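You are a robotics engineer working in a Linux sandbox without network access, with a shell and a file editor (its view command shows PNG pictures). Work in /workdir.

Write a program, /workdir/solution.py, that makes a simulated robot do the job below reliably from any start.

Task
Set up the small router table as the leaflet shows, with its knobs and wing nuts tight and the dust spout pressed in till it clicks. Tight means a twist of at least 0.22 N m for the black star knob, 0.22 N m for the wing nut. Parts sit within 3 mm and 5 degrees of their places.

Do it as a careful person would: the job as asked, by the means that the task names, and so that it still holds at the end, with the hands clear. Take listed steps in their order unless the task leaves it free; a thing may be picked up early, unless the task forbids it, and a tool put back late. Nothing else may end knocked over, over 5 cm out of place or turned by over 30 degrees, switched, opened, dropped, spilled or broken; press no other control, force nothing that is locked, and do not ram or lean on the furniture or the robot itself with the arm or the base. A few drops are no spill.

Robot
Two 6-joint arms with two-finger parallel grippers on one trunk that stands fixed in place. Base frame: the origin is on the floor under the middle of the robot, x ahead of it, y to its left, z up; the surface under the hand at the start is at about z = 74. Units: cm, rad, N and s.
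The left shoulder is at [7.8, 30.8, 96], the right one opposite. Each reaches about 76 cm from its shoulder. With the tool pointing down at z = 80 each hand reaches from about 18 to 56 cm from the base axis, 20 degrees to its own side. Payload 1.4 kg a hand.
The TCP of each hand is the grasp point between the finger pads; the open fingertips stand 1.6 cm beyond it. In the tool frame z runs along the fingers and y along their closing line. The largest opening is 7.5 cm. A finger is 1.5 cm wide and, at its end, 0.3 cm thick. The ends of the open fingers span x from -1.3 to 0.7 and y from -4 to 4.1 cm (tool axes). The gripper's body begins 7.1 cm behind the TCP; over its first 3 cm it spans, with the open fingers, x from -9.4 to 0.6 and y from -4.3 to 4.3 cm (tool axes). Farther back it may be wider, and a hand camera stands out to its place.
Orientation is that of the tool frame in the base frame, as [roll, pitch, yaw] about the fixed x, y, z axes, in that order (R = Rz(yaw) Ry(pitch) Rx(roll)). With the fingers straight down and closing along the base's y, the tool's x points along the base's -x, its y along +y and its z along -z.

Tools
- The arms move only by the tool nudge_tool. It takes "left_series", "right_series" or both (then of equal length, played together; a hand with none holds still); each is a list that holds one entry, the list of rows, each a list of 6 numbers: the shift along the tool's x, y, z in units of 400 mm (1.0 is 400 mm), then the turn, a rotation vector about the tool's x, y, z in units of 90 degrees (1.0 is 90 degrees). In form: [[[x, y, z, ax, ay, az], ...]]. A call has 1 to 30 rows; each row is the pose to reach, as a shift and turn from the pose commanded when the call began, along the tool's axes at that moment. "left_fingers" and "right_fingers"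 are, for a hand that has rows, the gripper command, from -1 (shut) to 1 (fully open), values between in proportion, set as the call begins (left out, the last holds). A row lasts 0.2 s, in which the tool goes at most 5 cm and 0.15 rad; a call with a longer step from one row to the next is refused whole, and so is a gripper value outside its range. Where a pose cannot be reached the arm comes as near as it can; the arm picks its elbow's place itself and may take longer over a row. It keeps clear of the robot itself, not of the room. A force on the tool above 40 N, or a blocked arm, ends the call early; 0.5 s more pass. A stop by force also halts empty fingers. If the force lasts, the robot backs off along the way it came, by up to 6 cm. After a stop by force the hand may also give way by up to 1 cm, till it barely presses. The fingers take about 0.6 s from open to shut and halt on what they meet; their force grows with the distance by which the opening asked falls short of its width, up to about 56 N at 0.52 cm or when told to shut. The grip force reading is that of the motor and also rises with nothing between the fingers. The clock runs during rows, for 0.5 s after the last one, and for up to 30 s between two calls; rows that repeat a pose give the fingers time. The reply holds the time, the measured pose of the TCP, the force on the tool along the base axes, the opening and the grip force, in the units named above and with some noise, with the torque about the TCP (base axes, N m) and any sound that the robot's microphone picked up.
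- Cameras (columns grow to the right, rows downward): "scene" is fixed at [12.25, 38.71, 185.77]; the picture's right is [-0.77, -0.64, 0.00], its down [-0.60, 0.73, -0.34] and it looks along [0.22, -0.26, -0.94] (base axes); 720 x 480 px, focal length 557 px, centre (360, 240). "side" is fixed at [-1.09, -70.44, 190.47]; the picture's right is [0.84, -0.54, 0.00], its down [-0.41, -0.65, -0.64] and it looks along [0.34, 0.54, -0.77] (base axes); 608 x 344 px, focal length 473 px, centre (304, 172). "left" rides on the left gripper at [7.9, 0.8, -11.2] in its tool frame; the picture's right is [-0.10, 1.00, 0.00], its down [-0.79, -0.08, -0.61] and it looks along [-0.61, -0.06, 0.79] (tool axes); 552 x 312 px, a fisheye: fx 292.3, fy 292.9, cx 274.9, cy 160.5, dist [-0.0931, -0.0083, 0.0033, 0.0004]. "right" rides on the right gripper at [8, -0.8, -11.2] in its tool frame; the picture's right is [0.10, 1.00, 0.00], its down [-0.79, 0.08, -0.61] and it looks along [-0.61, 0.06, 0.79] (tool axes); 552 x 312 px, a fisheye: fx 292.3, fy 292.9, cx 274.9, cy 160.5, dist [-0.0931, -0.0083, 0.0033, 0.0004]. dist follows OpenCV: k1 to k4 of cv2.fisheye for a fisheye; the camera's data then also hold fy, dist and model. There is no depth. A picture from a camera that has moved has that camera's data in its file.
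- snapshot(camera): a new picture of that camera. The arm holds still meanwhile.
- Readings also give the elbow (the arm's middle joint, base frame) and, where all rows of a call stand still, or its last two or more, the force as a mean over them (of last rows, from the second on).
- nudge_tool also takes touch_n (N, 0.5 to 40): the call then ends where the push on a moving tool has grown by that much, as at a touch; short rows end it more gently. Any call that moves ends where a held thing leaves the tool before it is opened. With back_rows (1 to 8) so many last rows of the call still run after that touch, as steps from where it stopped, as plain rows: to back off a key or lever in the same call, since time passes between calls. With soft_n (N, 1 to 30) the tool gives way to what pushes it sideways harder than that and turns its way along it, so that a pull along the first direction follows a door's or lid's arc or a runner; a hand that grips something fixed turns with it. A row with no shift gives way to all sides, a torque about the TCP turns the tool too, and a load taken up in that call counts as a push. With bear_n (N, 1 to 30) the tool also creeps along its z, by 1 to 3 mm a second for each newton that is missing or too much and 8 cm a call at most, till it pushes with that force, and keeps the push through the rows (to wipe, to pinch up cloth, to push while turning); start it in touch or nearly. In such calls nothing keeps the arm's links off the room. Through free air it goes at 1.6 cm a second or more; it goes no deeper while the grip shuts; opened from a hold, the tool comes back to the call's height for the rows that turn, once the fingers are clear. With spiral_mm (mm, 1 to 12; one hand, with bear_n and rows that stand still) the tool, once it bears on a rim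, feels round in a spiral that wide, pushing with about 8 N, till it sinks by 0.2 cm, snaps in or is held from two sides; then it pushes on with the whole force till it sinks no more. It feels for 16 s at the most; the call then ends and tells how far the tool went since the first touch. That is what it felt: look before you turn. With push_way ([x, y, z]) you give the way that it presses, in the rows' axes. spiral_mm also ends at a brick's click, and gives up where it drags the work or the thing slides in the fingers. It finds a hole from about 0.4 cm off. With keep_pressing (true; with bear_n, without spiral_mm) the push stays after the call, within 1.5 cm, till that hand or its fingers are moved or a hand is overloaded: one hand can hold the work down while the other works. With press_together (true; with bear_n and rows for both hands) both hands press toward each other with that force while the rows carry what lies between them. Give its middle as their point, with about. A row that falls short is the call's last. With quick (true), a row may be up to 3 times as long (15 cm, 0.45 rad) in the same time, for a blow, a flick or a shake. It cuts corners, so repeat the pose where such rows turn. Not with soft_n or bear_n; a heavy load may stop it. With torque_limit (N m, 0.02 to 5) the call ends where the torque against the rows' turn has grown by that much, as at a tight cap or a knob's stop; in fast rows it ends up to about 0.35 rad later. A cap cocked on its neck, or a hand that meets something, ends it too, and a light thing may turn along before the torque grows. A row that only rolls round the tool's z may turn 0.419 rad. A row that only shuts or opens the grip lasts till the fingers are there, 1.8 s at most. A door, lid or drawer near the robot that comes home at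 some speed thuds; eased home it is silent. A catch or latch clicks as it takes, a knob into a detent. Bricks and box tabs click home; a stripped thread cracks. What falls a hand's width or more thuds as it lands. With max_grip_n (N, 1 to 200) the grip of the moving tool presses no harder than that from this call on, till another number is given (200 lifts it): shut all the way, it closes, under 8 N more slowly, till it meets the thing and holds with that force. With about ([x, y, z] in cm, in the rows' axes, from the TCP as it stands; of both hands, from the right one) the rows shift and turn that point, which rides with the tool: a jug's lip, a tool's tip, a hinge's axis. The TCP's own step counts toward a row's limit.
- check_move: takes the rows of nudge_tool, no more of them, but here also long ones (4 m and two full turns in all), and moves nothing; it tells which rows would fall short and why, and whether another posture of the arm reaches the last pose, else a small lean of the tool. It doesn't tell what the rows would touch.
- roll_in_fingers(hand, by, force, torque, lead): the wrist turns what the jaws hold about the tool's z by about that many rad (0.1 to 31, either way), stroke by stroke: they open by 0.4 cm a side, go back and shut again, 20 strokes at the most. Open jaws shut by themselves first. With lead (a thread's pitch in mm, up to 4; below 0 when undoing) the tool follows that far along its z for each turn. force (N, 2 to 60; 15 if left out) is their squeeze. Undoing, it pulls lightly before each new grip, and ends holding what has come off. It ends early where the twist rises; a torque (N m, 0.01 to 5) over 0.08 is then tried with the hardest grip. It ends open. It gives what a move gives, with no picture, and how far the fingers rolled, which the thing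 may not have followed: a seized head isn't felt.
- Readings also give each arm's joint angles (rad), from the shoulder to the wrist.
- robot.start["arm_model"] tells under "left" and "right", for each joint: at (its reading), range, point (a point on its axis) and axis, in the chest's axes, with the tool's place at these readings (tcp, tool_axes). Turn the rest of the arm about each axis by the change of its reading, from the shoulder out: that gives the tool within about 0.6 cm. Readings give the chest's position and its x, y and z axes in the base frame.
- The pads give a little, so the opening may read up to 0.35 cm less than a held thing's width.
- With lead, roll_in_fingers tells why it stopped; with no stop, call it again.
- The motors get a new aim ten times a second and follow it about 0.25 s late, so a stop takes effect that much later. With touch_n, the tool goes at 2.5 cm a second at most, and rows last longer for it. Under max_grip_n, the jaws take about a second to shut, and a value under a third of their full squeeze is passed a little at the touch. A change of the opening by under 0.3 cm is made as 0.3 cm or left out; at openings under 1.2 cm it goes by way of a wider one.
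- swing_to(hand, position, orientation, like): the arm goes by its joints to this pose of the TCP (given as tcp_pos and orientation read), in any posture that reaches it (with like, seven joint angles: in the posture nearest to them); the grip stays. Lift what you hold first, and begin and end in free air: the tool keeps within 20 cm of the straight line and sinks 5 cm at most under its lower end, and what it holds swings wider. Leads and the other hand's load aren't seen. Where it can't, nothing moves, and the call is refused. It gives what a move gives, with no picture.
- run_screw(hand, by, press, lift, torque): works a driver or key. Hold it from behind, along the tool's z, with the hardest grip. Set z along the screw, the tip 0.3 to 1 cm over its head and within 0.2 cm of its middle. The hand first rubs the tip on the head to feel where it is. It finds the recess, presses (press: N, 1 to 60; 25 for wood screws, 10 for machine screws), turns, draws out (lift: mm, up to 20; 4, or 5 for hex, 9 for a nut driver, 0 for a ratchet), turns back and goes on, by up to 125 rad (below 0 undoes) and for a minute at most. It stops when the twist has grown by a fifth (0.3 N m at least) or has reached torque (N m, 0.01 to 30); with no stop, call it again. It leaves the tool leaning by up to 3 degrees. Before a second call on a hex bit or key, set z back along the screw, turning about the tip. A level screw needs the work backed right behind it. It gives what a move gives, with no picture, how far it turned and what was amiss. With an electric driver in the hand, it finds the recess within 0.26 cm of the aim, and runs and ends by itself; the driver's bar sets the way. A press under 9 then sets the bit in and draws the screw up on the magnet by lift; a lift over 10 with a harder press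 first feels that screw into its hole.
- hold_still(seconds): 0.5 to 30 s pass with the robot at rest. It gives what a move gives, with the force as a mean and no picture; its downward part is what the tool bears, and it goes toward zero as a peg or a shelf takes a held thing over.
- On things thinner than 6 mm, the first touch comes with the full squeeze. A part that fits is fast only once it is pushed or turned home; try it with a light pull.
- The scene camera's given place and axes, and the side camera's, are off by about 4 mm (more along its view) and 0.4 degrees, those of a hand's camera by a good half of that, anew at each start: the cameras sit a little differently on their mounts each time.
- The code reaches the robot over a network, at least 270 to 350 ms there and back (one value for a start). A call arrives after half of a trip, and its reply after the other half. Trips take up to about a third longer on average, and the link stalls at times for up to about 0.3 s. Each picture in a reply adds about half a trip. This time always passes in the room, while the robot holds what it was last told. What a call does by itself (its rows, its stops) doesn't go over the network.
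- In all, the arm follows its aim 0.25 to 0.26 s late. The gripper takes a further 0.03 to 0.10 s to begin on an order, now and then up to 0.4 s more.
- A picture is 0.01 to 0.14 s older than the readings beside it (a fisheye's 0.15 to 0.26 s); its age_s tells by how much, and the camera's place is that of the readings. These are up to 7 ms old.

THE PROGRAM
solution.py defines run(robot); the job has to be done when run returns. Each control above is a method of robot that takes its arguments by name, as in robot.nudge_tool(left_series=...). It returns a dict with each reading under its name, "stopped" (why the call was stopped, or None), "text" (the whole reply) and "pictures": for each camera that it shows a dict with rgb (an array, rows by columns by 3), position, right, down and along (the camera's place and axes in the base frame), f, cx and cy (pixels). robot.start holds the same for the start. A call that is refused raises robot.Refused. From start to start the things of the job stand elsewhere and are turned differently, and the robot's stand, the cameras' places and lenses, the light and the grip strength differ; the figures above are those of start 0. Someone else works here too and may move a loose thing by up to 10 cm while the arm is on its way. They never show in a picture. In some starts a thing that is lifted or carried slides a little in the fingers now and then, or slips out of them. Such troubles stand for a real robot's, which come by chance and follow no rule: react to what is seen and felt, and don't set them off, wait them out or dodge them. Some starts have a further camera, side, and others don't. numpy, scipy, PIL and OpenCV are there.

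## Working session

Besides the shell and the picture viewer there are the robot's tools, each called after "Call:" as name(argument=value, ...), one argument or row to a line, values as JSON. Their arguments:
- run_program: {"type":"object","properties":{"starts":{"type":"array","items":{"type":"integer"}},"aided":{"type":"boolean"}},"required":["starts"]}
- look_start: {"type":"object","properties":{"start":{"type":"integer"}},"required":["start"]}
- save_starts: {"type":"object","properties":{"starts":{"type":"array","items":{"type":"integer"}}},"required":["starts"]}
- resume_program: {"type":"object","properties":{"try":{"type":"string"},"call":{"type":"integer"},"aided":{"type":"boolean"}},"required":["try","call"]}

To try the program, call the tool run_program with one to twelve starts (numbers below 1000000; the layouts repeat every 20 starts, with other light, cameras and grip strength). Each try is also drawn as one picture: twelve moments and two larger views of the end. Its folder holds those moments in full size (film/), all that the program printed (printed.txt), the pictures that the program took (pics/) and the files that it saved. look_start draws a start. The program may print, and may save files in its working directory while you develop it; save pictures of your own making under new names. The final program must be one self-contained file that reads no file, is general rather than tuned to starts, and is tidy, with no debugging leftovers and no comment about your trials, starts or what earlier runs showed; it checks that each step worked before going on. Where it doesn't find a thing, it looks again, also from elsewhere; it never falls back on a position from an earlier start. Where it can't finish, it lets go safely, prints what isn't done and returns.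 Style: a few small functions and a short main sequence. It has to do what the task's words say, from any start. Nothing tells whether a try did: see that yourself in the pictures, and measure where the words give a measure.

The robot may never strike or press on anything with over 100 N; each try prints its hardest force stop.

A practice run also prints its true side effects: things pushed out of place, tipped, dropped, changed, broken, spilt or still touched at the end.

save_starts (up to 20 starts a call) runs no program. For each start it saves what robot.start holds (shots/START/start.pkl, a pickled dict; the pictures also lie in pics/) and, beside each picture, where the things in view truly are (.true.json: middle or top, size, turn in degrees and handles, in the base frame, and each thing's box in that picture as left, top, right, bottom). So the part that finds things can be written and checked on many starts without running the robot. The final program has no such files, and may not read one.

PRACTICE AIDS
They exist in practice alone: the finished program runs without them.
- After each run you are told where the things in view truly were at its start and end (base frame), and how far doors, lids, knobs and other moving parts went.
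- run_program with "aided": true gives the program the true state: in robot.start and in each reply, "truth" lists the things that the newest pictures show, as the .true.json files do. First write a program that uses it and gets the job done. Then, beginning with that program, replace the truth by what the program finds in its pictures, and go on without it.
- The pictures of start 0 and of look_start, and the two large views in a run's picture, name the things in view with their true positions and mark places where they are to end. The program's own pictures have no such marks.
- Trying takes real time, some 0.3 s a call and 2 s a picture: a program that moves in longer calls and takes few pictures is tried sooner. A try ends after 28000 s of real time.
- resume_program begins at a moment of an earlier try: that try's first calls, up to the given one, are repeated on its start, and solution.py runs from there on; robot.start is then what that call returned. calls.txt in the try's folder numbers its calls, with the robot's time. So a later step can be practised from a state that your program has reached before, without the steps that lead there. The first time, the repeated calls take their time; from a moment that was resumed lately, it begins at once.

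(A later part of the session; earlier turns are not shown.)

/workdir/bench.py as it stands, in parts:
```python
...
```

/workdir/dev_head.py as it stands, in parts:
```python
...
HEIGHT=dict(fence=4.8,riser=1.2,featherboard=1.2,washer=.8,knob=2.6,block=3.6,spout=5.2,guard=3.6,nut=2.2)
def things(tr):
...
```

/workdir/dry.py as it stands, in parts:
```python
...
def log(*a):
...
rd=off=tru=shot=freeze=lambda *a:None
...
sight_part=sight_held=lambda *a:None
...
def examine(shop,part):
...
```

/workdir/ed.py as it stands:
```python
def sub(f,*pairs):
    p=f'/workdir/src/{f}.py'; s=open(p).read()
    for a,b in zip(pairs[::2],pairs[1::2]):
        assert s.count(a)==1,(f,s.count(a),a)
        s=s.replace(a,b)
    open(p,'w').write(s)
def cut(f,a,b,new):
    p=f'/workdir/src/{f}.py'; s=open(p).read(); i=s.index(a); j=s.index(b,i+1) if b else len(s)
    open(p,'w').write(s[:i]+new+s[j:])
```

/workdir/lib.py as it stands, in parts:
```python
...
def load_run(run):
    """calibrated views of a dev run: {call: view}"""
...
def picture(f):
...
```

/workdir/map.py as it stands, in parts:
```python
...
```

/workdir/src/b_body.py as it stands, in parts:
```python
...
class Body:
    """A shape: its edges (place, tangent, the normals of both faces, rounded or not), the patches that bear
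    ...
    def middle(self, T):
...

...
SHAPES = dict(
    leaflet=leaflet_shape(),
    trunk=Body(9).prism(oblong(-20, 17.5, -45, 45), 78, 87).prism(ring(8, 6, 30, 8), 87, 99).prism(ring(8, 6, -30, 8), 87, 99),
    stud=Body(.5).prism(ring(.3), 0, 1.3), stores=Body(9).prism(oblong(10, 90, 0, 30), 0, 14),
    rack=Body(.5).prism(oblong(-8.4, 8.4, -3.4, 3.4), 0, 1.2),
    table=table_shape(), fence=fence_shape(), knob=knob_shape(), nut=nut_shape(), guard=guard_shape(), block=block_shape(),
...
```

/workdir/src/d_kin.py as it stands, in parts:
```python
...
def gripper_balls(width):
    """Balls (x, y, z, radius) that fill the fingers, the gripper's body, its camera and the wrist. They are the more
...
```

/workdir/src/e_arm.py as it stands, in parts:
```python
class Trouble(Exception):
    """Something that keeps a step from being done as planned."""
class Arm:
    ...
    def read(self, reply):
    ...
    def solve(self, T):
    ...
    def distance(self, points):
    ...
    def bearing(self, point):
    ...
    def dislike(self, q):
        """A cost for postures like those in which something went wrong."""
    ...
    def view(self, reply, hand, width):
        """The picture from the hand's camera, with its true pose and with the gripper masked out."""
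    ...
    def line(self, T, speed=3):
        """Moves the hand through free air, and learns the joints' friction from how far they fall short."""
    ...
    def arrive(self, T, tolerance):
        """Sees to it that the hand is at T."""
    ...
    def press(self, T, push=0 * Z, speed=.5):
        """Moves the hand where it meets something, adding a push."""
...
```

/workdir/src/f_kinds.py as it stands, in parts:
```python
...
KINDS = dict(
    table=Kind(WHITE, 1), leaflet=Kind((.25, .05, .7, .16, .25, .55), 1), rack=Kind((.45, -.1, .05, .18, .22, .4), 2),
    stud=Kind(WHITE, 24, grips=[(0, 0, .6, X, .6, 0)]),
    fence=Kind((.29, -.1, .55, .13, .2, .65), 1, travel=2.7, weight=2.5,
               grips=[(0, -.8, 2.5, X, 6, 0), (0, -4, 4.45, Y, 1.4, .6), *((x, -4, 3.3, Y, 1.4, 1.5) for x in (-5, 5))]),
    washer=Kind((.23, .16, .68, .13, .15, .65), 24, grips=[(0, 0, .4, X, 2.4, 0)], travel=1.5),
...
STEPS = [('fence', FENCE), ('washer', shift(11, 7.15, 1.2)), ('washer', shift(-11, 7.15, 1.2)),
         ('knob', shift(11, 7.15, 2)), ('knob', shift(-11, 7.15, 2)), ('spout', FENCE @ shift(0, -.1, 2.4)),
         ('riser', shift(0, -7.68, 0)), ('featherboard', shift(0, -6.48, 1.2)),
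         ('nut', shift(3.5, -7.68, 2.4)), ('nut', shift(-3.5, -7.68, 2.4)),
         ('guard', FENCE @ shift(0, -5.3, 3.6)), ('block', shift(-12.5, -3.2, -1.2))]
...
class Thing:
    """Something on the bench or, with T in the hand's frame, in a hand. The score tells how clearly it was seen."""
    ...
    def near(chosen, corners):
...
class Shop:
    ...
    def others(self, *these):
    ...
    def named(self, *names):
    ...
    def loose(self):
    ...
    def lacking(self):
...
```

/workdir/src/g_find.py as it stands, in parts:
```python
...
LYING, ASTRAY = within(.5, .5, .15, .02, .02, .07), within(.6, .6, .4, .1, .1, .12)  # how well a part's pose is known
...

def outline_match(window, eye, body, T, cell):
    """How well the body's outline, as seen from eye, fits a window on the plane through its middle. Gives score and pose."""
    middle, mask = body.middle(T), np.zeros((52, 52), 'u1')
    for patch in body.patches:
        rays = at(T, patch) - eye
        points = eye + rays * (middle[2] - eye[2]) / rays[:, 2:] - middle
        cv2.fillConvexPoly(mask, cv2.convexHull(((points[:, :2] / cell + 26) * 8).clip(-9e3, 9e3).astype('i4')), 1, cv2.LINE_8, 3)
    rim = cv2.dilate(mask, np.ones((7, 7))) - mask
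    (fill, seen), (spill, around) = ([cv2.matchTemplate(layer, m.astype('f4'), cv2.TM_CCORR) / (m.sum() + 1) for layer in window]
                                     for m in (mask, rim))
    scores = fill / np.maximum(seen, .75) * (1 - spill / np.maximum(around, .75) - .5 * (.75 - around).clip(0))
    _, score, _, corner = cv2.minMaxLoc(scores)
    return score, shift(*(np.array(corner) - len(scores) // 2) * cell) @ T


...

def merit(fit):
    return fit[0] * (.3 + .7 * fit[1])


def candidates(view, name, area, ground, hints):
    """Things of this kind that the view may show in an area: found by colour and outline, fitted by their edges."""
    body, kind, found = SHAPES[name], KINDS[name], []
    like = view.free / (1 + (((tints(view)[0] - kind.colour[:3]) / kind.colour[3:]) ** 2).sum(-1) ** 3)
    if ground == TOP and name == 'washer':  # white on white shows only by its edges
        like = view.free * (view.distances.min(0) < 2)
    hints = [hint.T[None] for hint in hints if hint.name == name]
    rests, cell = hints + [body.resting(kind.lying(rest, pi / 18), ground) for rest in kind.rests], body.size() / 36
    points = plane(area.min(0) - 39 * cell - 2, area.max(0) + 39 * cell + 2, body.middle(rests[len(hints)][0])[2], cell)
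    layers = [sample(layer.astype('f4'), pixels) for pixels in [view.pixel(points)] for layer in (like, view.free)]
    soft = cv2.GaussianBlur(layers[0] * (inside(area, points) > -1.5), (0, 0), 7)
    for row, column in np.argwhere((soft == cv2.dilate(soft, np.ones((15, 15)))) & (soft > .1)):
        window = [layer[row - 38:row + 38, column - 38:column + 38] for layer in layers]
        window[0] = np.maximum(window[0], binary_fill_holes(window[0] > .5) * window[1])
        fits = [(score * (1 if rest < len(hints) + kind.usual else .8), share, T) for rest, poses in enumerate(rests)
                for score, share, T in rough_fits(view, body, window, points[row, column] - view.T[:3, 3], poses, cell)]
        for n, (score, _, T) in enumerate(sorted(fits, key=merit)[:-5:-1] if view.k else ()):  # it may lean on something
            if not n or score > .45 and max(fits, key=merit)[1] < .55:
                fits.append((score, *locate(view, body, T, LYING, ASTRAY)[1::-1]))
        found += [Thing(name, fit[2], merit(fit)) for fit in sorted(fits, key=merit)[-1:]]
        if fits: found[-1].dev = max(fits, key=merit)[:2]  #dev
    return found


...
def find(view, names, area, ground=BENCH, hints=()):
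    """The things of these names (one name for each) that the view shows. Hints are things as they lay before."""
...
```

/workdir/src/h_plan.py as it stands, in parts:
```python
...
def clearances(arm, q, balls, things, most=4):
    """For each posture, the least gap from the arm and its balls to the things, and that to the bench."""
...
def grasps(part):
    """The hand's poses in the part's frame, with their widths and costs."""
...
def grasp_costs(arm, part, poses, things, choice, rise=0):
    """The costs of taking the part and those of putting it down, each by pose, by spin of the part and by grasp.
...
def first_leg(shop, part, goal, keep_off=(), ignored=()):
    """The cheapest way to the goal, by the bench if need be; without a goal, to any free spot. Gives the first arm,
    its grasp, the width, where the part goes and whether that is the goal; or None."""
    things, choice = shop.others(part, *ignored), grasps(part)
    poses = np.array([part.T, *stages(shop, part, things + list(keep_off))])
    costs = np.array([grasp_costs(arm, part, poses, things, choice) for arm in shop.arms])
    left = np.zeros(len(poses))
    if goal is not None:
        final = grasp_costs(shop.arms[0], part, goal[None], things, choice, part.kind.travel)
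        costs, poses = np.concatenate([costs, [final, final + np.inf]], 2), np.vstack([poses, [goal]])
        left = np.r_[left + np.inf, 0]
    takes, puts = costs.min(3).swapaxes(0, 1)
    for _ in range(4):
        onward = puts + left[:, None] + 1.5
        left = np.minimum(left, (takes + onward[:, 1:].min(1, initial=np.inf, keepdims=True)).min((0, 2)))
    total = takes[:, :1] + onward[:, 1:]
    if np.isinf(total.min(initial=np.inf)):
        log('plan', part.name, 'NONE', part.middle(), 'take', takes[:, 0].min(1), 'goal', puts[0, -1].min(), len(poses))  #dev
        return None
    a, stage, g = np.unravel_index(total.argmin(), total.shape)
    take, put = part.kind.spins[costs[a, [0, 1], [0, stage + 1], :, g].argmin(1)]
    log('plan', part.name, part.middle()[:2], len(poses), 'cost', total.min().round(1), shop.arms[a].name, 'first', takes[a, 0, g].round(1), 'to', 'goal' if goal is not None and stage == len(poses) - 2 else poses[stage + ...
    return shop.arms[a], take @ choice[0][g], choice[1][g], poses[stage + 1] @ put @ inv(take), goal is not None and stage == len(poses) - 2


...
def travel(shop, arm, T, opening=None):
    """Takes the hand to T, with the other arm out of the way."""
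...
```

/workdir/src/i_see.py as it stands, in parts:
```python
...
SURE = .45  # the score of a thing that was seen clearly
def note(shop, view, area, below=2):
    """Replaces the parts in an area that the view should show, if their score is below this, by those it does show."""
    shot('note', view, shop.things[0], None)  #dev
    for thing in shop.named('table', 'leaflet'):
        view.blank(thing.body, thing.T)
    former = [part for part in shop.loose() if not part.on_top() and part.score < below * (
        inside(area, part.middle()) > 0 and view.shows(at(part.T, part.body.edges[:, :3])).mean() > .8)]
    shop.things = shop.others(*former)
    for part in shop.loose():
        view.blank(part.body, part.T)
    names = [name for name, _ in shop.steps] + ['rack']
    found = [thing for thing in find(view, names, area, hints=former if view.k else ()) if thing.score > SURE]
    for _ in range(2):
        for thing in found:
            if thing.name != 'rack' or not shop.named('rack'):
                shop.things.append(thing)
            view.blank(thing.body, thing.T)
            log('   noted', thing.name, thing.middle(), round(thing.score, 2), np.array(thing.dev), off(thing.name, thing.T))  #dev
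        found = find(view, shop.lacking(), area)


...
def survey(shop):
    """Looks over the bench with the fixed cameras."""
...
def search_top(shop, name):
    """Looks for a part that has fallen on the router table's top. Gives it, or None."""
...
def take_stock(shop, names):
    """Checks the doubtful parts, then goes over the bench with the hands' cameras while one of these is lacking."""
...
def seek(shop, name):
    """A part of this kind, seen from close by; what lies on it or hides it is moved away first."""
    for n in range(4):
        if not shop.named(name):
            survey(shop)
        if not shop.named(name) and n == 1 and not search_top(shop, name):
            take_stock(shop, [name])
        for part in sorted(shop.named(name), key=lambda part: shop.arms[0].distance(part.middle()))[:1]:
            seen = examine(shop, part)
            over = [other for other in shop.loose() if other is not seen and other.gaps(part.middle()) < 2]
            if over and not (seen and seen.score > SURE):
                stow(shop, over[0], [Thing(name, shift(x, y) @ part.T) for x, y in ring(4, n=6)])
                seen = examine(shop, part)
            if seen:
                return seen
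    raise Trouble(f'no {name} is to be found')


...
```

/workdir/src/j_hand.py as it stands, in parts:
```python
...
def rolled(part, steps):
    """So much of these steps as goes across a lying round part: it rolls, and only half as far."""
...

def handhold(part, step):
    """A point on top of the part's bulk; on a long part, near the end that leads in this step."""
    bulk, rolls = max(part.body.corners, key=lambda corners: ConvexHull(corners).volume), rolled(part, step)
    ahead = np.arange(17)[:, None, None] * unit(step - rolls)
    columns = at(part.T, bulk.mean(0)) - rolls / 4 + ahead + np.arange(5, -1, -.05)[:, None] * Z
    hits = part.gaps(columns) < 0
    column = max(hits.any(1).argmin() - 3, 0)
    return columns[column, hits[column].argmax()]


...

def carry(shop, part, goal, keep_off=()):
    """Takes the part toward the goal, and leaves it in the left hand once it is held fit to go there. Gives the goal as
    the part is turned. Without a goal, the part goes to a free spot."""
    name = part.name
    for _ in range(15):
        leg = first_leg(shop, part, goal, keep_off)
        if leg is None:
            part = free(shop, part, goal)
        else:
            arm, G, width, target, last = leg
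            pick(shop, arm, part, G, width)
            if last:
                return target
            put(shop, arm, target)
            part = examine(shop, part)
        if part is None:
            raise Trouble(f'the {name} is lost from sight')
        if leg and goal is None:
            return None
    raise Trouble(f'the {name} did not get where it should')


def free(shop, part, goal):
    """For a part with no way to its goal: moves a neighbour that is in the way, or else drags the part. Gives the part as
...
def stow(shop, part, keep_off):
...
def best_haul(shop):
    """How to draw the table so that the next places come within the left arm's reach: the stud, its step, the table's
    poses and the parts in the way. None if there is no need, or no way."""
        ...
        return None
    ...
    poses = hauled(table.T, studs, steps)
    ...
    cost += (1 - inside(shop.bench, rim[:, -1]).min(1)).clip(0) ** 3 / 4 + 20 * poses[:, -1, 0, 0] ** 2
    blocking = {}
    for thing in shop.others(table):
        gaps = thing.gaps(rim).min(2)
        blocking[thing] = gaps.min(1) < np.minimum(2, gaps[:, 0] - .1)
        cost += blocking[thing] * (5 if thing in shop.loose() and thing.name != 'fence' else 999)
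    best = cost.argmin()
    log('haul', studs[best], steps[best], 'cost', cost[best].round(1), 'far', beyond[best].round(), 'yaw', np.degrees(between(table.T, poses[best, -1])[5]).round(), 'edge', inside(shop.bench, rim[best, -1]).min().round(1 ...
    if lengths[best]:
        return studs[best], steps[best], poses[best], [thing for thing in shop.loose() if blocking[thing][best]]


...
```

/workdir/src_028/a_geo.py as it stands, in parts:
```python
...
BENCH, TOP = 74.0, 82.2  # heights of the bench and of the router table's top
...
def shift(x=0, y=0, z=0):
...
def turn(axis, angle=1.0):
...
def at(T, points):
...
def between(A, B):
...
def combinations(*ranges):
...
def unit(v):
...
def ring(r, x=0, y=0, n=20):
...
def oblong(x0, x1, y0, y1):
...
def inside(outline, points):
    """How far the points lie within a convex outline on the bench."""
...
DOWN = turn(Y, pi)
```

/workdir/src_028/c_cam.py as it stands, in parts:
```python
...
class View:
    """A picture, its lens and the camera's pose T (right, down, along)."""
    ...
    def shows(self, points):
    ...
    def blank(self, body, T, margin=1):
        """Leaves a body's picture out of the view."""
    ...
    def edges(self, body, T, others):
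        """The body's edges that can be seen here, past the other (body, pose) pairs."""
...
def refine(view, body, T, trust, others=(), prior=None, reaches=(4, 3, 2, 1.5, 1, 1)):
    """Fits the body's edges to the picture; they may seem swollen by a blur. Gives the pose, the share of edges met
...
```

View /workdir/view/a.png

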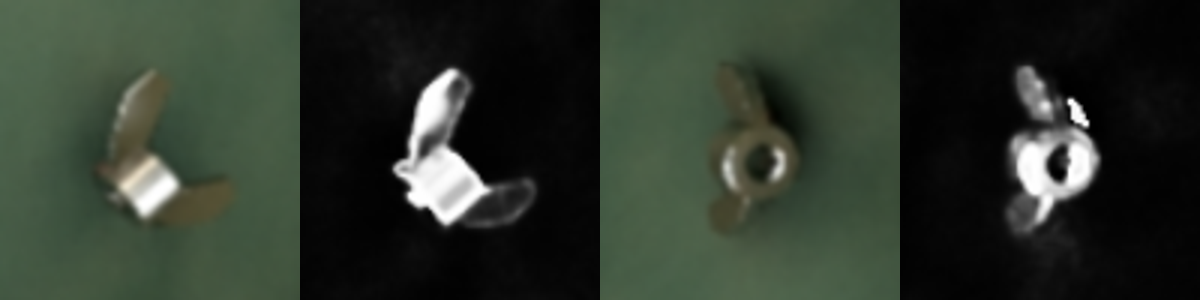

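```bash
cd /workdir && cat > t45.py <<'EOF'
"""nut colour variants on 'note' pictures: t45.py hand|scene run.."""
exec(open('bench.py').read())
mode=sys.argv[1]; name='nut'
VAR=[(.23,.13,.1,.13,.2,1.4),(.26,.05,.1,.17,.28,1.4),(.28,0,.1,.19,.33,1.4)]
tr_=[[] for _ in VAR]; fa=[[] for _ in VAR]
for run in sys.argv[2:]:
    D,files=load_run(run); n=0
    if not D['states']: continue
    for s in D['shots']:
        if s['tag']!='note' or s['call'] not in files: continue
        hand=files[s['call']].endswith(('left.png','right.png'))
        if hand!=(mode=='hand') or n>=(4 if hand else 2): continue
        S=pickle.loads(D['states'][max([k for k in D['states'] if k<=s['call']] or [min(D['states'])])]); bench=S['rest']['bench']
        v=View(picture(files[s['call']])); v.T=s['cam']; v.free=np.unpackbits(s['free'])[:v.free.size].reshape(v.free.shape)>0
        for t in S['things']:
            if t['name'] in('table','leaflet'):
                b=SHAPES[t['name']]
                if 'body' in t: b=Body(1); b.__dict__.update(t['body'])
                v.blank(b,t['T'])
        tb=[t for t in S['things'] if t['name']=='table'][0]['T']; tr=s['truth']
        if hand:
            ray=unit(v.T[:3,:3]@[0,-.1,1]); c=v.T[:3,3]+ray*(BENCH-v.T[2,3])/ray[2]
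            area=cv2.intersectConvexConvex(bench,ring(12,*c[:2]).astype('f4'))[1]
        else: area=cv2.intersectConvexConvex(bench,oblong(0,100,*(tb[1,3]+[-70,58])).astype('f4'))[1]
        if area is None: continue
        ts=[t for t in tr.get(name,[]) if t['centre'][2]<78 and inside(area[:,0],np.array(t['centre']))>1 and v.shows(np.array(t['centre'])+np.c_[ring(2),np.zeros(20)]).all()]
        if not ts: continue
        n+=1; others=[np.array(t['centre']) for k,l in tr.items() for t in l if k in HEIGHT]
        for i,var in enumerate(VAR):
            KINDS[name].colour=np.array(var); C=candidates(v,name,area[:,0],BENCH,())
            for t in ts:
                c=max([k for k in C if norm(k.middle()-t['centre'])<2.5],key=lambda k:k.score,default=None)
                tr_[i].append((c.score,abs(np.degrees(np.arccos(c.T[2,2].clip(-1,1)))-t['tilt'])>10) if c else (0,1))
            fa[i].append(max([k.score for k in C if all(norm(k.middle()-o)>3 for o in others)],default=0))
for var,t,f in zip(VAR,tr_,fa):
    t=np.array(t); print(var,len(t),'true',np.percentile(t[:,0],[0,10,25,50,75]).round(2),'badtilt',t[:,1].sum(),'false',np.sort(f)[::-1][:8].round(2))
EOF
(time python3 t45.py hand $(ls runs | grep "^030\|^028") > /tmp/h.txt 2>&1) 2>&1 | grep real & (time python3 t45.py scene $(ls runs | grep "^030") > /tmp/s.txt 2>&1) 2>&1 | grep real; wait; cat /tmp/h.txt /tmp/s.txt
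```

```text
Still running in the background as job /tmp/bash_jobs.1000/603ec603f04d (pid 10522).
```

```bash
cd /workdir && cp -r src src_030 && cat > /tmp/e.py <<'EOF'
from ed import *
cut('j_hand','def handhold(part, step):','def carry(shop','''def stroke(part, step, hold):
    """The fingertips' way in drawing a part by this step: over the start, start, end, over the end. With hold, they press
    on its top, so much of the way from the middle of its bulk to its leading edge; without, they set down behind it."""
    bulk, rolls = max(part.body.corners, key=lambda corners: ConvexHull(corners).volume), rolled(part, step)
    middle, way, outline = at(part.T, bulk.mean(0)) - rolls / 4, unit(step - rolls), at(part.T, part.body.edges[:, :3])
    if hold is None:
        end = np.r_[(middle + way * ((outline - middle) @ way).min() + step)[:2], outline[:, 2].min()]
        start = end - step - 1.5 * way
    else:
        columns = middle + np.arange(0, 16, .5)[:, None, None] * way + np.arange(5, -1, -.05)[:, None] * Z
        hits = part.gaps(columns) < 0
        column = int(hold * hits.any(1).argmin())
        start = columns[column, hits[column].argmax()]
        end = start + step
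    over = (outline[:, 2].max() + .6 - start[2]) * Z
    return shift(*np.array([start + over, start, end, end + over]).T)


def in_the_way(shop, mover, gaps, margin):
    """For the ways that a thing may be drawn, given a function for its gaps to another thing along each (way, moment):
    what the things in each way cost, and these things."""
    blocking = {thing: near.min(1) < np.minimum(margin, near[:, 0] - .1) for thing in shop.others(mover) for near in [gaps(thing)]}
    costs = sum(blocked * (5 if thing in shop.loose() and thing.name != 'fence' else 999) for thing, blocked in blocking.items())
    return costs, lambda way: [thing for thing in blocking if blocking[thing][way]]


def drag_tool(shop, arm, tips, things):
    """The cost and the pose of the hand, from its fingertips, with which they go this way most easily."""
    rolls, leans, sides = combinations(np.arange(-6, 7) * .3, np.arange(-1, 22) * .06, np.arange(-3, 4) * .25)
    tools = turn(Z, arm.bearing(tips[1, :3, 3]) + sides) @ turn(Y, -leans) @ DOWN @ turn(Z, rolls)
    tools = tools @ shift(.55 * np.tanh(5 * tools[:, 2, 0]), 0, -1.5)  # the tips' lower corner bears
    q = arm.solve(np.array([tips[0] @ tools @ shift(z=-4), tips[1:3].mean(0) @ tools, *tips[1:, None] @ tools]))
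    chosen = np.isfinite(strain(q).sum(0))
    q, cost = q[:, chosen], (leans ** 2 + sides ** 2 + .1 * rolls ** 2)[chosen] + arm.dislike(q[2, chosen])
    gap, bench = clearances(arm, q, gripper_balls(1), things, 1)
    cost += (strain(q) + np.where((gap < 0) | (bench < -.3), np.inf, (1 - gap) ** 2)).sum(0)
    return (cost.min(), tools[chosen][cost.argmin()]) if len(cost) else (np.inf, None)


def best_drag(shop, arm, part):
    """A step along the bench that makes the part easier to take: its cost, the step, how to hold the part, the hand's
    pose from its fingertips, and the parts in the way."""
    steps = at(turn(Z, np.arange(32) * pi / 16), np.outer([2.6, *range(4, 23, 2)], X)).reshape(-1, 3)
    steps = steps[norm(rolled(part, steps), axis=1) < 2.7]
    ways, gains = at(part.T, part.body.edges[::7, :3]) + steps[:, None, None] * np.linspace(0, 1, 9)[:, None, None], steps - rolled(part, steps) / 2
    costs, blocking = in_the_way(shop, part, lambda thing: thing.gaps(ways).min(2), .5)
    costs = costs + grasp_costs(arm, part, shift(*gains.T) @ part.T, shop.others(part), grasps(part))[0].min((1, 2)).clip(0, 5)
    costs += .3 * (arm.distance(part.middle() + gains) - 46).clip(0) + .05 * norm(steps, axis=1)
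    costs += 999 * (inside(shop.bench, ways[:, -1]).min(1) < min(.5, inside(shop.bench, ways[0, 0]).min()))
    holds = {None: 999 * rolled(part, np.eye(3)).any(), .2: 1.5, .7: 3}
    for cost, k, hold in sorted(((cost + poor, k, hold) for k, cost in enumerate(costs) for hold, poor in holds.items()), key=lambda way: way[0])[:150]:
        step = steps[k] * min(1, 8 / norm(steps[k]))
        strain, tool = drag_tool(shop, arm, stroke(part, step, hold), shop.others(part, *blocking(k)))
        if cost + strain < 999:
            log('drag', part.name, arm.name, step, 'hold', hold, 'cost', cost.round(1), strain.round(1), [t.name for t in blocking(k)], 'lean', np.degrees(np.arccos(-tool[2, 2])).round())  #dev
            return cost + strain, step, hold, tool, blocking(k)
    return np.inf,


def drag(shop, part):
    """Draws a part along the bench with the fingertips, after clearing its way. Gives it as it is seen then."""
    cost, *plan = min(((*best_drag(shop, arm, part), arm) for arm in shop.arms if arm.distance(part.middle()) < 80), key=lambda plan: plan[0], default=[np.inf])
    if cost == np.inf:
        raise Trouble(f'the {part.name} is out of reach')
    step, hold, tool, blocking, arm = plan
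    if blocking:
        stow(shop, blocking[0], [Thing(part.name, shift(*step * k + [x, y, 0]) @ part.T) for k in (0, 1, 2) for x, y in ring(3, n=4)])
        return examine(shop, part)
    travel(shop, arm, stroke(part, step, hold)[0] @ tool @ shift(z=-4), .01 if hold else 1)
    arm.arrive(stroke(part, step, hold)[0] @ tool @ shift(z=-4), 1)
    sight_part(shop, arm, part)
    (above, start, end, after), before, weight = stroke(part, step, hold) @ tool, part.middle(), (5 if hold else 1.5) * Z
    arm.line(above, 1)
    arm.press(start, -weight)
    posture = arm.q
    log('pressed', between(start, arm.hand()) * [10, 10, 10, 1e3, 1e3, 1e3], rd(arm))  #dev
    arm.press(end, .7 * weight[2] * unit(step) - weight, .8)
    log('drawn', (arm.hand() @ inv(tool) - end @ inv(tool))[:3, 3] * 10, rd(arm))  #dev
    arm.line(after, 1)
    part.T = shift(*step - rolled(part, step) / 2) @ part.T
    part = examine(shop, part)
    log('dragged', step, part and part.middle() - before)  #dev
    if part and (part.middle() - before) @ step < .25 * step @ step:
        arm.spurned.append(posture)
    return part


''')
sub('j_hand','''    blocking = {}
    for thing in shop.others(table):
        gaps = thing.gaps(rim).min(2)
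        blocking[thing] = gaps.min(1) < np.minimum(2, gaps[:, 0] - .1)
        cost += blocking[thing] * (5 if thing in shop.loose() and thing.name != 'fence' else 999)
    best = cost.argmin()
''','''    clearing, blocking = in_the_way(shop, table, lambda thing: thing.gaps(rim).min(2), 2)
    best = (cost + clearing).argmin()
''','[t.name for t in blocking if blocking[t][best]]','[t.name for t in blocking(best)]',
'[thing for thing in shop.loose() if blocking[thing][best]]','blocking(best)')
sub('i_see',"    names = [name for name, _ in shop.steps] + ['rack']\n","    names = [name for name, _ in shop.steps] + ['rack'] if below > SURE else shop.lacking()\n",
'''        if not shop.named(name):
            survey(shop)
        if not shop.named(name) and n == 1 and not search_top(shop, name):
            take_stock(shop, [name])
''','''        if not shop.named(name) and n != 2:
            survey(shop)
        if not shop.named(name) and n == 2 and not search_top(shop, name):
            take_stock(shop, [name])
''')
sub('h_plan','np.arccos(-(T @ choice[0][g])[2, 2])','np.arccos(max(-1, min(1, -(T @ choice[0][g])[2, 2])))')
EOF
PYTHONPATH=. python3 /tmp/e.py; cat dry.py; cat /tmp/h.txt /tmp/s.txt
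```

```text
exec(open('lib.py').read())
import types,time,traceback,os
VERB=os.environ.get('V')
def log(*a):
    if VERB and (a[0] in('plan','drag','haul') or VERB=='2'): print('  ',*a)
    if a[0]=='plan': EV.append(a[1][:4]+('!' if isinstance(a[2],str) else a[6][0]+f'{a[5]:.0f}'))
    if a[0]=='drag': EV.append('DRAG')
    if a[0]=='haul': EV.append(f'HAUL{a[2][:2].round()}y{a[8]:.0f}e{a[10]:.0f}{a[11] or ""}')
rd=off=tru=shot=freeze=lambda *a:None
def follow(s,path,push=0,opening=None):
    if np.isinf(strain(np.array(path))).any(): EV.append('LIMIT')
    s.q=s.aim=np.array(path[-1]); s.width=opening or s.width; s.reply={'left_moment':[0,0,1],'heard':'snap'}; return np.zeros(6)
Arm.follow=follow; Arm.look=lambda s:None; Arm.settle=lambda s:None
def grip(s,o): s.width=o or W[0]
Arm.grip=grip; W=[0]
_pick=pick
def pick(shop,arm,part,G,width): W[0]=width; _pick(shop,arm,part,G,width)
sight_part=sight_held=lambda *a:None
sight_table=lambda shop,*a:shop.table.T
def examine(shop,part):
    p=part.middle(); arm=shop.nearest(p); travel(shop,arm,viewpoint(shop,arm,p+1.2*(at(part.T,part.body.edges[::7,:3])-p),16+norm(np.ptp(part.body.edges[:,:3],axis=0))/3),7.5); e=arm.camera()[:3,3]-p; VIEWS.append(f'{np.degrees(np.arccos(unit(e)[2])):.0f}/{norm(e):.0f}'); return part
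thread_takes=lambda *a:True
check=lambda *a:None; snap_in=lambda *a:None
CACHE=pickle.load(open('dry.pkl','rb')) if os.path.exists('dry.pkl') else {}
for st in map(int,sys.argv[1:]):
    S=pickle.load(open(f'shots/{st}/start.pkl','rb')); tr=all_truth(st); EV=[]; VIEWS=[]; t0=time.time()
    shop=Shop(types.SimpleNamespace(start=S))
    if st not in CACHE:
        v=View(S['pictures']['scene']); b=bench_outline(v); L=find(v,['leaflet'],b)[0]; v.blank(L.body,L.T); R=find(v,['rack'],b)
        CACHE[st]=b,L.T,R[0].T if R else None; pickle.dump(CACHE,open('dry.pkl','wb'))
    shop.bench,L,R=CACHE[st]
    shop.things+=[Thing(k,true_pose(k,t)) for k,ts in tr.items() for t in ts if k in HEIGHT or k=='table']+[Thing('leaflet',L)]+([Thing('rack',R)] if R is not None else [])
    shop.table=shop.named('table')[0]
    shop.things.append(Thing('stores',shift(0,5+max(at(t.T,t.body.edges[:,:3])[:,1].max() for t in shop.loose()),BENCH)))
    if os.environ.get('CACHE'): continue
    try:
        while shop.steps: fit(shop); shop.steps.pop(0)
    except Trouble as e: EV.append(f'TROUBLE {e}'); exec(open('map.py').read()); draw_map(shop,f'view/map{st}.png'); pickle.dump([(t.name,t.T) for t in shop.things],open(f'/tmp/th{st}.pkl','wb'))
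    print(st,*EV,*(VIEWS if VERB else []),f'{time.time()-t0:.0f}s',flush=True)
```

```bash
cd /workdir && cat > /tmp/e.py <<'EOF'
from ed import *
sub('j_hand','strain, tool = drag_tool','effort, tool = drag_tool','if cost + strain < 999','if cost + effort < 999','cost.round(1), strain.round(1)','cost.round(1), effort.round(1)','return cost + strain, step','return cost + effort, step','(bench < -.3), np.inf, (1 - gap) ** 2)).sum(0)','(bench < -.15), np.inf, (1 - gap) ** 2)).sum(0)')
EOF
PYTHONPATH=. python3 /tmp/e.py; sleep 200; cat /tmp/h.txt /tmp/s.txt; ps aux | grep t45 | head -3
```

```text
agent    10585  0.0  0.0   4320  2648 ?        S    03:59   0:00 grep t45
```

```bash
cd /workdir && cat /tmp/h.txt /tmp/s.txt; ps aux | grep t45 | cut -c1-100 | head -3; which py-spy
```

```text
(0.23, 0.13, 0.1, 0.13, 0.2, 1.4) 61 true [0.38 0.46 0.6  0.65 0.69] badtilt 1.0 false [0.27 0.27 0.27 0.26 0.25 0.25 0.23 0.22]
(0.26, 0.05, 0.1, 0.17, 0.28, 1.4) 61 true [0.38 0.48 0.56 0.6  0.63] badtilt 0.0 false [0.32 0.29 0.28 0.28 0.27 0.26 0.26 0.26]
(0.28, 0, 0.1, 0.19, 0.33, 1.4) 61 true [0.23 0.43 0.53 0.58 0.62] badtilt 2.0 false [0.33 0.32 0.31 0.3  0.28 0.27 0.26 0.26]
agent    10864  0.0  0.0   4320  2640 ?        S    04:07   0:00 grep t45
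which: no py-spy in (/usr/local/sbin:/usr/local/bin:/usr/sbin:/usr/bin:/sbin:/bin)
```

```bash
cd /workdir && pkill -f t45.py; cat > /tmp/e.py <<'EOF'
from ed import *
sub('i_see',"    found = [thing for thing in find(view, names, area, hints=former if view.k else ()) if thing.score > SURE]\n",
"""    hints = former if view.k else []
    found = [thing for thing in find(view, names, area, hints=hints) if thing.score > SURE - .1 * any(thing.name == hint.name for hint in hints)]
""")
EOF
PYTHONPATH=. python3 /tmp/e.py; cat > t46.py <<'EOF'
"""profile find on the scene picture of a start"""
exec(open('bench.py').read())
import cProfile,pstats
run=sys.argv[1]; D,files=load_run(run); s=[s for s in D['shots'] if s['tag']=='note'][int(sys.argv[2])]
S=pickle.loads(D['states'][min(D['states'])]); bench=S['rest']['bench']
v=View(picture(files[s['call']])); v.T=s['cam']; v.free=np.unpackbits(s['free'])[:v.free.size].reshape(v.free.shape)>0
for t in S['things']:
    if t['name'] in('table','leaflet'): v.blank(SHAPES[t['name']],t['T'])
tb=[t for t in S['things'] if t['name']=='table'][0]['T']
area=cv2.intersectConvexConvex(bench,oblong(0,100,*(tb[1,3]+[-70,58])).astype('f4'))[1][:,0]
if v.k:
    ray=unit(v.T[:3,:3]@[0,-.1,1]); c=v.T[:3,3]+ray*(BENCH-v.T[2,3])/ray[2]; area=cv2.intersectConvexConvex(bench,ring(10,*c[:2]).astype('f4'))[1][:,0]
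P=cProfile.Profile(); P.enable()
for n in ['rack']+list(dict(STEPS)):
    t0=time.time(); C=candidates(v,n,area,BENCH,()); print(n,len(C),f'{time.time()-t0:.1f}s',np.sort([c.score for c in C])[::-1][:6].round(2))
P.disable(); pstats.Stats(P).sort_stats('cumtime').print_stats(16)
EOF
python3 t46.py 030_start16 0 2>&1 | cut -c1-150 | grep -v "^$"; cat src/c_cam.py
```

```text
rack 4 0.5s [0.83 0.44 0.36 0.17]
fence 2 0.5s [0.78 0.27]
washer 10 0.8s [0.83 0.77 0.3  0.24 0.23 0.2 ]
knob 4 1.5s [0.66 0.62 0.47 0.11]
spout 4 1.3s [0.69 0.38 0.32 0.12]
riser 4 0.5s [0.67 0.29 0.26 0.22]
featherboard 1 0.4s [0.83]
nut 37 19.5s [0.78 0.56 0.41 0.4  0.38 0.36]
guard 4 3.1s [0.85 0.27 0.25 0.15]
block 1 0.8s [0.77]
         6790925 function calls (6790881 primitive calls) in 29.059 seconds
   Ordered by: cumulative time
   List reduced from 275 to 16 due to restriction <16>
   ncalls  tottime  percall  cumtime  percall filename:lineno(function)
       10    0.131    0.013   29.055    2.906 /workdir/src/g_find.py:58(candidates)
      577    0.059    0.000   27.774    0.048 /workdir/src/g_find.py:42(rough_fits)
     7340    0.687    0.000   16.175    0.002 /workdir/src/g_find.py:27(outline_match)
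    22020    0.141    0.000   14.321    0.001 /workdir/src/g_find.py:35(<genexpr>)
    29360   13.996    0.000   13.996    0.000 {matchTemplate}
     1120    0.860    0.001   11.443    0.010 /workdir/src/c_cam.py:88(refine)
     5600    0.356    0.000    2.654    0.000 /workdir/src/c_cam.py:49(edges)
    22400    0.699    0.000    2.489    0.000 /workdir/src/a_geo.py:50(between)
     5600    0.786    0.000    1.830    0.000 /workdir/src/c_cam.py:75(edge_offsets)
   281020    1.658    0.000    1.658    0.000 {method 'reduce' of 'numpy.ufunc' objects}
    33610    0.929    0.000    1.508    0.000 /workdir/src/c_cam.py:20(pixel)
     5600    0.507    0.000    0.893    0.000 /workdir/src/b_body.py:64(hides)
     5600    0.042    0.000    0.862    0.000 /workdir/src/c_cam.py:26(shows)


# ---------------------------------------------------------------- pictures

class View:
    """A picture, its lens and the camera's pose T (right, down, along)."""

    def __init__(self, picture):
        axes = np.array([picture['right'], picture['down'], picture['along']]).T
        self.T = pose(picture['position'], Rotation.from_matrix(axes))
        self.f = np.array([picture['f'], picture.get('fy', picture['f'])])
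        self.c, self.k = np.array([picture['cx'], picture['cy']]), list(picture.get('dist', []))
        self.rgb = cv2.GaussianBlur(picture['rgb'].astype('f4'), (0, 0), .7)
        v, u = np.indices(self.rgb.shape[:2])
        self.free = (np.hypot(u - self.c[0], v - self.c[1]) < .92 * self.f[0]) | (not self.k)

    def bend(self, a):
        return a * np.polyval([*self.k[::-1], 1], a * a)

    def pixel(self, points):
        v = (points - self.T[:3, 3]) @ self.T[:3, :3]
        r = norm(v[..., :2], axis=-1, keepdims=True) + 1e-9
        a = np.arctan2(r, v[..., 2:]).clip(0, 1.5)
        return v[..., :2] / r * (self.bend(a) if self.k else np.tan(a)) * self.f + self.c

    def shows(self, points):
        return sample(self.free.astype('u1'), self.pixel(points), cv2.INTER_NEAREST) > 0

    def blank(self, body, T, margin=1):
        """Leaves a body's picture out of the view."""
        mask = np.zeros(self.free.shape, 'u1')
        for corners in body.corners:
            outline = at(T, np.linspace(corners[:, None], corners, 5).reshape(-1, 3))
            outline = outline[(outline - self.T[:3, 3]) @ self.T[:3, 2] > 1]
            if len(outline):
                cv2.fillConvexPoly(mask, cv2.convexHull(self.pixel(outline).astype('i4')), 1)
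        self.free = self.free & (cv2.dilate(mask, np.ones((2 * margin + 1,) * 2)) == 0)

    @cached_property
    def distances(self):
        """For each of eight directions, how far each pixel is from an edge across that direction."""
        roots = cv2.GaussianBlur(np.sqrt(self.rgb + 8), (0, 0), .7) * 100
        right, down = (cv2.Sobel(roots, -1, *way).astype('i2') for way in ((1, 0), (0, 1)))
        edges, strongest = cv2.Canny(right, down, 50, 90, L2gradient=True) > 0, np.hypot(right, down).argmax(2)[..., None]
        angle = np.arctan2(*(np.take_along_axis(slope, strongest, 2)[..., 0] for slope in (down, right)))
        edges = edges & self.free & (abs(np.sin(angle - np.arange(8)[:, None, None] * pi / 8)) < .35)
        return np.array([cv2.distanceTransform(1 - layer.astype('u1'), cv2.DIST_L2, 3) for layer in edges])

    def edges(self, body, T, others):
        """The body's edges that can be seen here, past the other (body, pose) pairs."""
        eye, E = at(inv(T), self.T[:3, 3]), body.edges
        sight = unit(eye - E[:, :3])
        low, high = np.sort([(E[:, 6:9] * sight).sum(1), (E[:, 9:12] * sight).sum(1)], 0)
        E = E[np.where(E[:, 12], (low < 0) & (high > 0), (high > .12) & ((low < 0) | (low > .12)))]
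        E = E[self.shows(at(T, E[:, :3])) & ~body.hides(eye, E[:, :3], .04 + body.bevel)]
        for other, U in others:
            E = E[~other.hides(at(inv(U), self.T[:3, 3]), at(inv(U) @ T, E[:, :3]), -.12)]
        return E

    def across(self, E, T):
        """The edges' places, their pixels and the directions across them in the picture."""
        points = at(T, E[:, :3])
        uv = self.pixel(points)
        along = self.pixel(points + .01 * E[:, 3:6] @ T[:3, :3].T) - uv
        return points, uv, unit(along[:, ::-1] * [1, -1])


def sample(image, uv, how=cv2.INTER_LINEAR):
    flat = uv.reshape(-1, 2).astype('f4')
    padded = np.resize(flat, (len(flat) // 999 + 1, 999, 2))
    out = cv2.remap(image, padded, None, how).reshape(-1, *image.shape[2:])
    return out[:len(flat)].reshape(uv.shape[:-1] + image.shape[2:])


def edge_offsets(view, uv, across, reach):
    """How many pixels across each predicted edge the nearest real one lies, and how clear that is."""
    t = np.arange(-round(5 * reach) - 3, round(5 * reach) + 4) / 2
    line = sample(view.rgb, uv[:, None] + t[:, None] * across[:, None])
    slope = norm(line[:, 2:] - line[:, :-2], axis=2)
    a, b, c, t = slope[:, :-2], slope[:, 1:-1], slope[:, 2:], t[2:-2]
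    peak = np.arange(len(uv)), (np.sqrt(b) * (b >= a) * (b > c) * np.exp(-.5 * (t / reach) ** 2)).argmax(1)
    a, b, c = a[peak], b[peak], c[peak]
    fraction = ((a - c) / np.minimum(a - 2 * b + c, -1e-6)).clip(-1, 1) / 4
    faint = np.minimum(5 + .08 * line.mean((1, 2)), 12)
    return t[peak[1]] + fraction, (b / faint - .35).clip(0, 1) * (b >= a) * (b > c)


def refine(view, body, T, trust, others=(), prior=None, reaches=(4, 3, 2, 1.5, 1, 1)):
    """Fits the body's edges to the picture; they may seem swollen by a blur. Gives the pose, the share of edges met
    and the fit's information."""
    prior, known = T if prior is None else prior, block_diag(trust, 1 / .03 ** 2)
    for reach in reaches:
        E = view.edges(body, T, others)
        if len(E) < 8:
            return T, 0, trust
        points, uv, across = view.across(E, T)
        offset, clear = edge_offsets(view, uv, across, reach)
        A = np.stack([((view.pixel(points + .01 * e) - uv) * across).sum(1) / .01 for e in (X, Y, Z)], 1)
        outward = (points - body.middle(T)) / body.size() * 2
        A, step = np.c_[A, np.cross(points - T[:3, 3], A), (A * outward).sum(1)], np.zeros(7)
        for _ in range(4):
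            weighted = A.T * clear / (1 + (2 * (offset - A @ step) / reach) ** 2) ** 2 * min(1, 60 / len(E))
            step = np.linalg.solve(weighted @ A + known, weighted @ offset - known @ np.r_[between(prior, T), 0])
        T = moved(T, step[:6])
    return T, (clear * (abs(offset - A @ step) < .8)).mean(), inv(inv(weighted @ A + known)[:6, :6])


def within(*spread):
    """The information of a pose that is known to within these shifts and turns."""
    return np.diag(1 / np.square(spread))


def guesses(view, body, T, trust, others):
    """Poses near T at which the body's edges lie close to edges in the picture, each the best of a random search."""
    rng, E = np.random.default_rng(0), view.edges(body, T, others)
    E, spread = E[::len(E) // 150 + 1], np.linalg.cholesky(inv(trust))
    points, uv, across = view.across(E, T)
    ways = np.round(np.arctan2(*across.T[::-1]) * 8 / pi).astype(int) % 8
    while True:
        best = np.zeros((1, 6))
        for scale, kept in zip((1, .5, .3, .18, .1, .06), (30, 20, 10, 5, 3, 1)):
            draws = np.vstack([best, rng.choice(best, 600) + scale * rng.normal(size=(600, 6))])
            steps = draws @ spread.T
            pixels = view.pixel(at(shift(*(T[:3, 3] + steps[:, :3]).T) @ turn(steps[:, 3:]), points - T[:3, 3]))
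            reach = 1 + scale * np.median(norm(pixels - uv, axis=2)) / norm(draws, axis=1).mean()
            u, v = np.moveaxis(pixels.round().clip(0, np.array(view.free.shape[::-1]) - 1).astype(int), 2, 0)
            scores = (1 / (1 + (view.distances[ways, v, u] / reach) ** 2)).mean(1) - .003 * (draws ** 2).sum(1)
            best = draws[scores.argsort()[-kept:]]
        yield moved(T, spread @ best[0])


def locate(view, body, T, trust, loosely, others=(), prior=None):
    """Fits the body's edges from T on; where few are met, it is sought farther off, with looser trust."""
    fits, search = [refine(view, body, T, trust, others, prior)], guesses(view, body, T, loosely, others)
    while len(fits) < 5 and 0 < fits[0][1] and fits[-1][1] < .8:
        fits.append(refine(view, body, next(search), loosely, others, T, (3, 2, 1.5, 1, 1)))
    return max(fits, key=lambda fit: fit[1] + .1 * (fit is fits[0]))
```

```bash
cd /workdir && head -22 src/a_geo.py && cat > /tmp/e.py <<'EOF'
from ed import *
cut('g_find','def outline_match(','def merit(','''def silhouette(eye, body, T, cell):
    """The body as seen from eye, on the plane through its middle, and a rim round it."""
    middle, mask = body.middle(T), np.zeros((52, 52), 'u1')
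    for patch in body.patches:
        rays = at(T, patch) - eye
        points = eye + rays * (middle[2] - eye[2]) / rays[:, 2:] - middle
        cv2.fillConvexPoly(mask, cv2.convexHull(((points[:, :2] / cell + 26) * 8).clip(-9e3, 9e3).astype('i4')), 1, cv2.LINE_8, 3)
    return mask.ravel(), (cv2.dilate(mask, np.ones((7, 7))) - mask).ravel()


def rough_fits(view, body, crops, ray, poses, cell):
    """The best of these poses for the blot at the end of a ray, and the best the other way round: scores, shares and
    poses. The crops hold how like the body's colour and how well seen the plane is, for 25 by 25 shifts."""
    eye, middles = view.T[:3, 3], body.middle(poses)
    poses = shift(*(eye + ray * (middles[:, 2:] - eye[2]) / ray[2] - middles).T) @ poses
    masks = np.array([silhouette(eye, body, T, cell) for T in poses], 'f4').T
    (fill, seen), (spill, around) = (crops @ (masks[:, k] / (masks[:, k].sum(0) + 1)) for k in (0, 1))
    scores = fill / np.maximum(seen, .75) * (1 - spill / np.maximum(around, .75) - .5 * (.75 - around).clip(0))
    poses, scores = shift(*(np.array(np.divmod(scores.argmax(0), 25)[::-1]) - 12) * cell) @ poses, scores.max(0)
    best, reaches = np.argsort(-scores)[:4 if view.k else 2], np.geomspace(max(3, 1.3 * cell * view.f[0] / norm(ray)), 1, 5)
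    for half in {0, len(poses) // 2}:
        fits = [(scores[k], *refine(view, body, poses[k], LYING, reaches=reaches)[1::-1]) for k in (best + half) % len(poses) if scores[k] > .25]
        yield from sorted(fits, key=merit)[-1:]


''')
sub('g_find','''        fits = [(score * (1''','''        crops = np.lib.stride_tricks.sliding_window_view(window, (52, 52), (1, 2)).reshape(2, 25 * 25, -1)
        fits = [(score * (1''','rough_fits(view, body, window, points','rough_fits(view, body, crops, points')
EOF
PYTHONPATH=. python3 /tmp/e.py; python3 t46.py 030_start16 0 2>&1 | cut -c1-150 | grep -v "^$" | head -22
```

```text
"""Sets up the small router table. Units are cm, rad and N; a pose is a 4 x 4 matrix."""
from collections import Counter
from contextlib import suppress
from functools import cached_property

import cv2
import numpy as np
from numpy import pi
from numpy.linalg import inv, norm
from scipy.linalg import block_diag
from scipy.ndimage import binary_fill_holes
from scipy.optimize import least_squares
from scipy.spatial import ConvexHull
from scipy.spatial.transform import Rotation

BENCH, TOP = 74.0, 82.2  # heights of the bench and of the router table's top
X, Y, Z = np.eye(3)


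# ---------------------------------------------------------------- poses

def shift(x=0, y=0, z=0):
rack 4 0.3s [0.83 0.44 0.36 0.17]
fence 2 0.2s [0.78 0.27]
washer 10 1.2s [0.83 0.77 0.3  0.24 0.23 0.2 ]
knob 4 1.5s [0.66 0.61 0.47 0.11]
spout 4 0.8s [0.69 0.38 0.32 0.12]
riser 4 0.3s [0.67 0.29 0.26 0.22]
featherboard 1 0.2s [0.83]
nut 37 6.1s [0.78 0.56 0.41 0.4  0.38 0.36]
guard 4 1.2s [0.85 0.27 0.25 0.15]
block 1 0.5s [0.77]
         3698888 function calls (3698844 primitive calls) in 12.365 seconds
   Ordered by: cumulative time
   List reduced from 277 to 16 due to restriction <16>
   ncalls  tottime  percall  cumtime  percall filename:lineno(function)
       10    0.123    0.012   12.361    1.236 /workdir/src/g_find.py:56(candidates)
      575    0.117    0.000   10.982    0.019 /workdir/src/g_find.py:37(rough_fits)
      600    0.587    0.001    7.965    0.013 /workdir/src/c_cam.py:88(refine)
     3000    0.259    0.000    1.873    0.001 /workdir/src/c_cam.py:49(edges)
      810    1.764    0.002    1.807    0.002 /workdir/src/g_find.py:43(<genexpr>)
    12000    0.526    0.000    1.804    0.000 /workdir/src/a_geo.py:50(between)
     3000    0.503    0.000    1.247    0.000 /workdir/src/c_cam.py:75(edge_offsets)
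   142857    1.154    0.000    1.154    0.000 {method 'reduce' of 'numpy.ufunc' objects}
```

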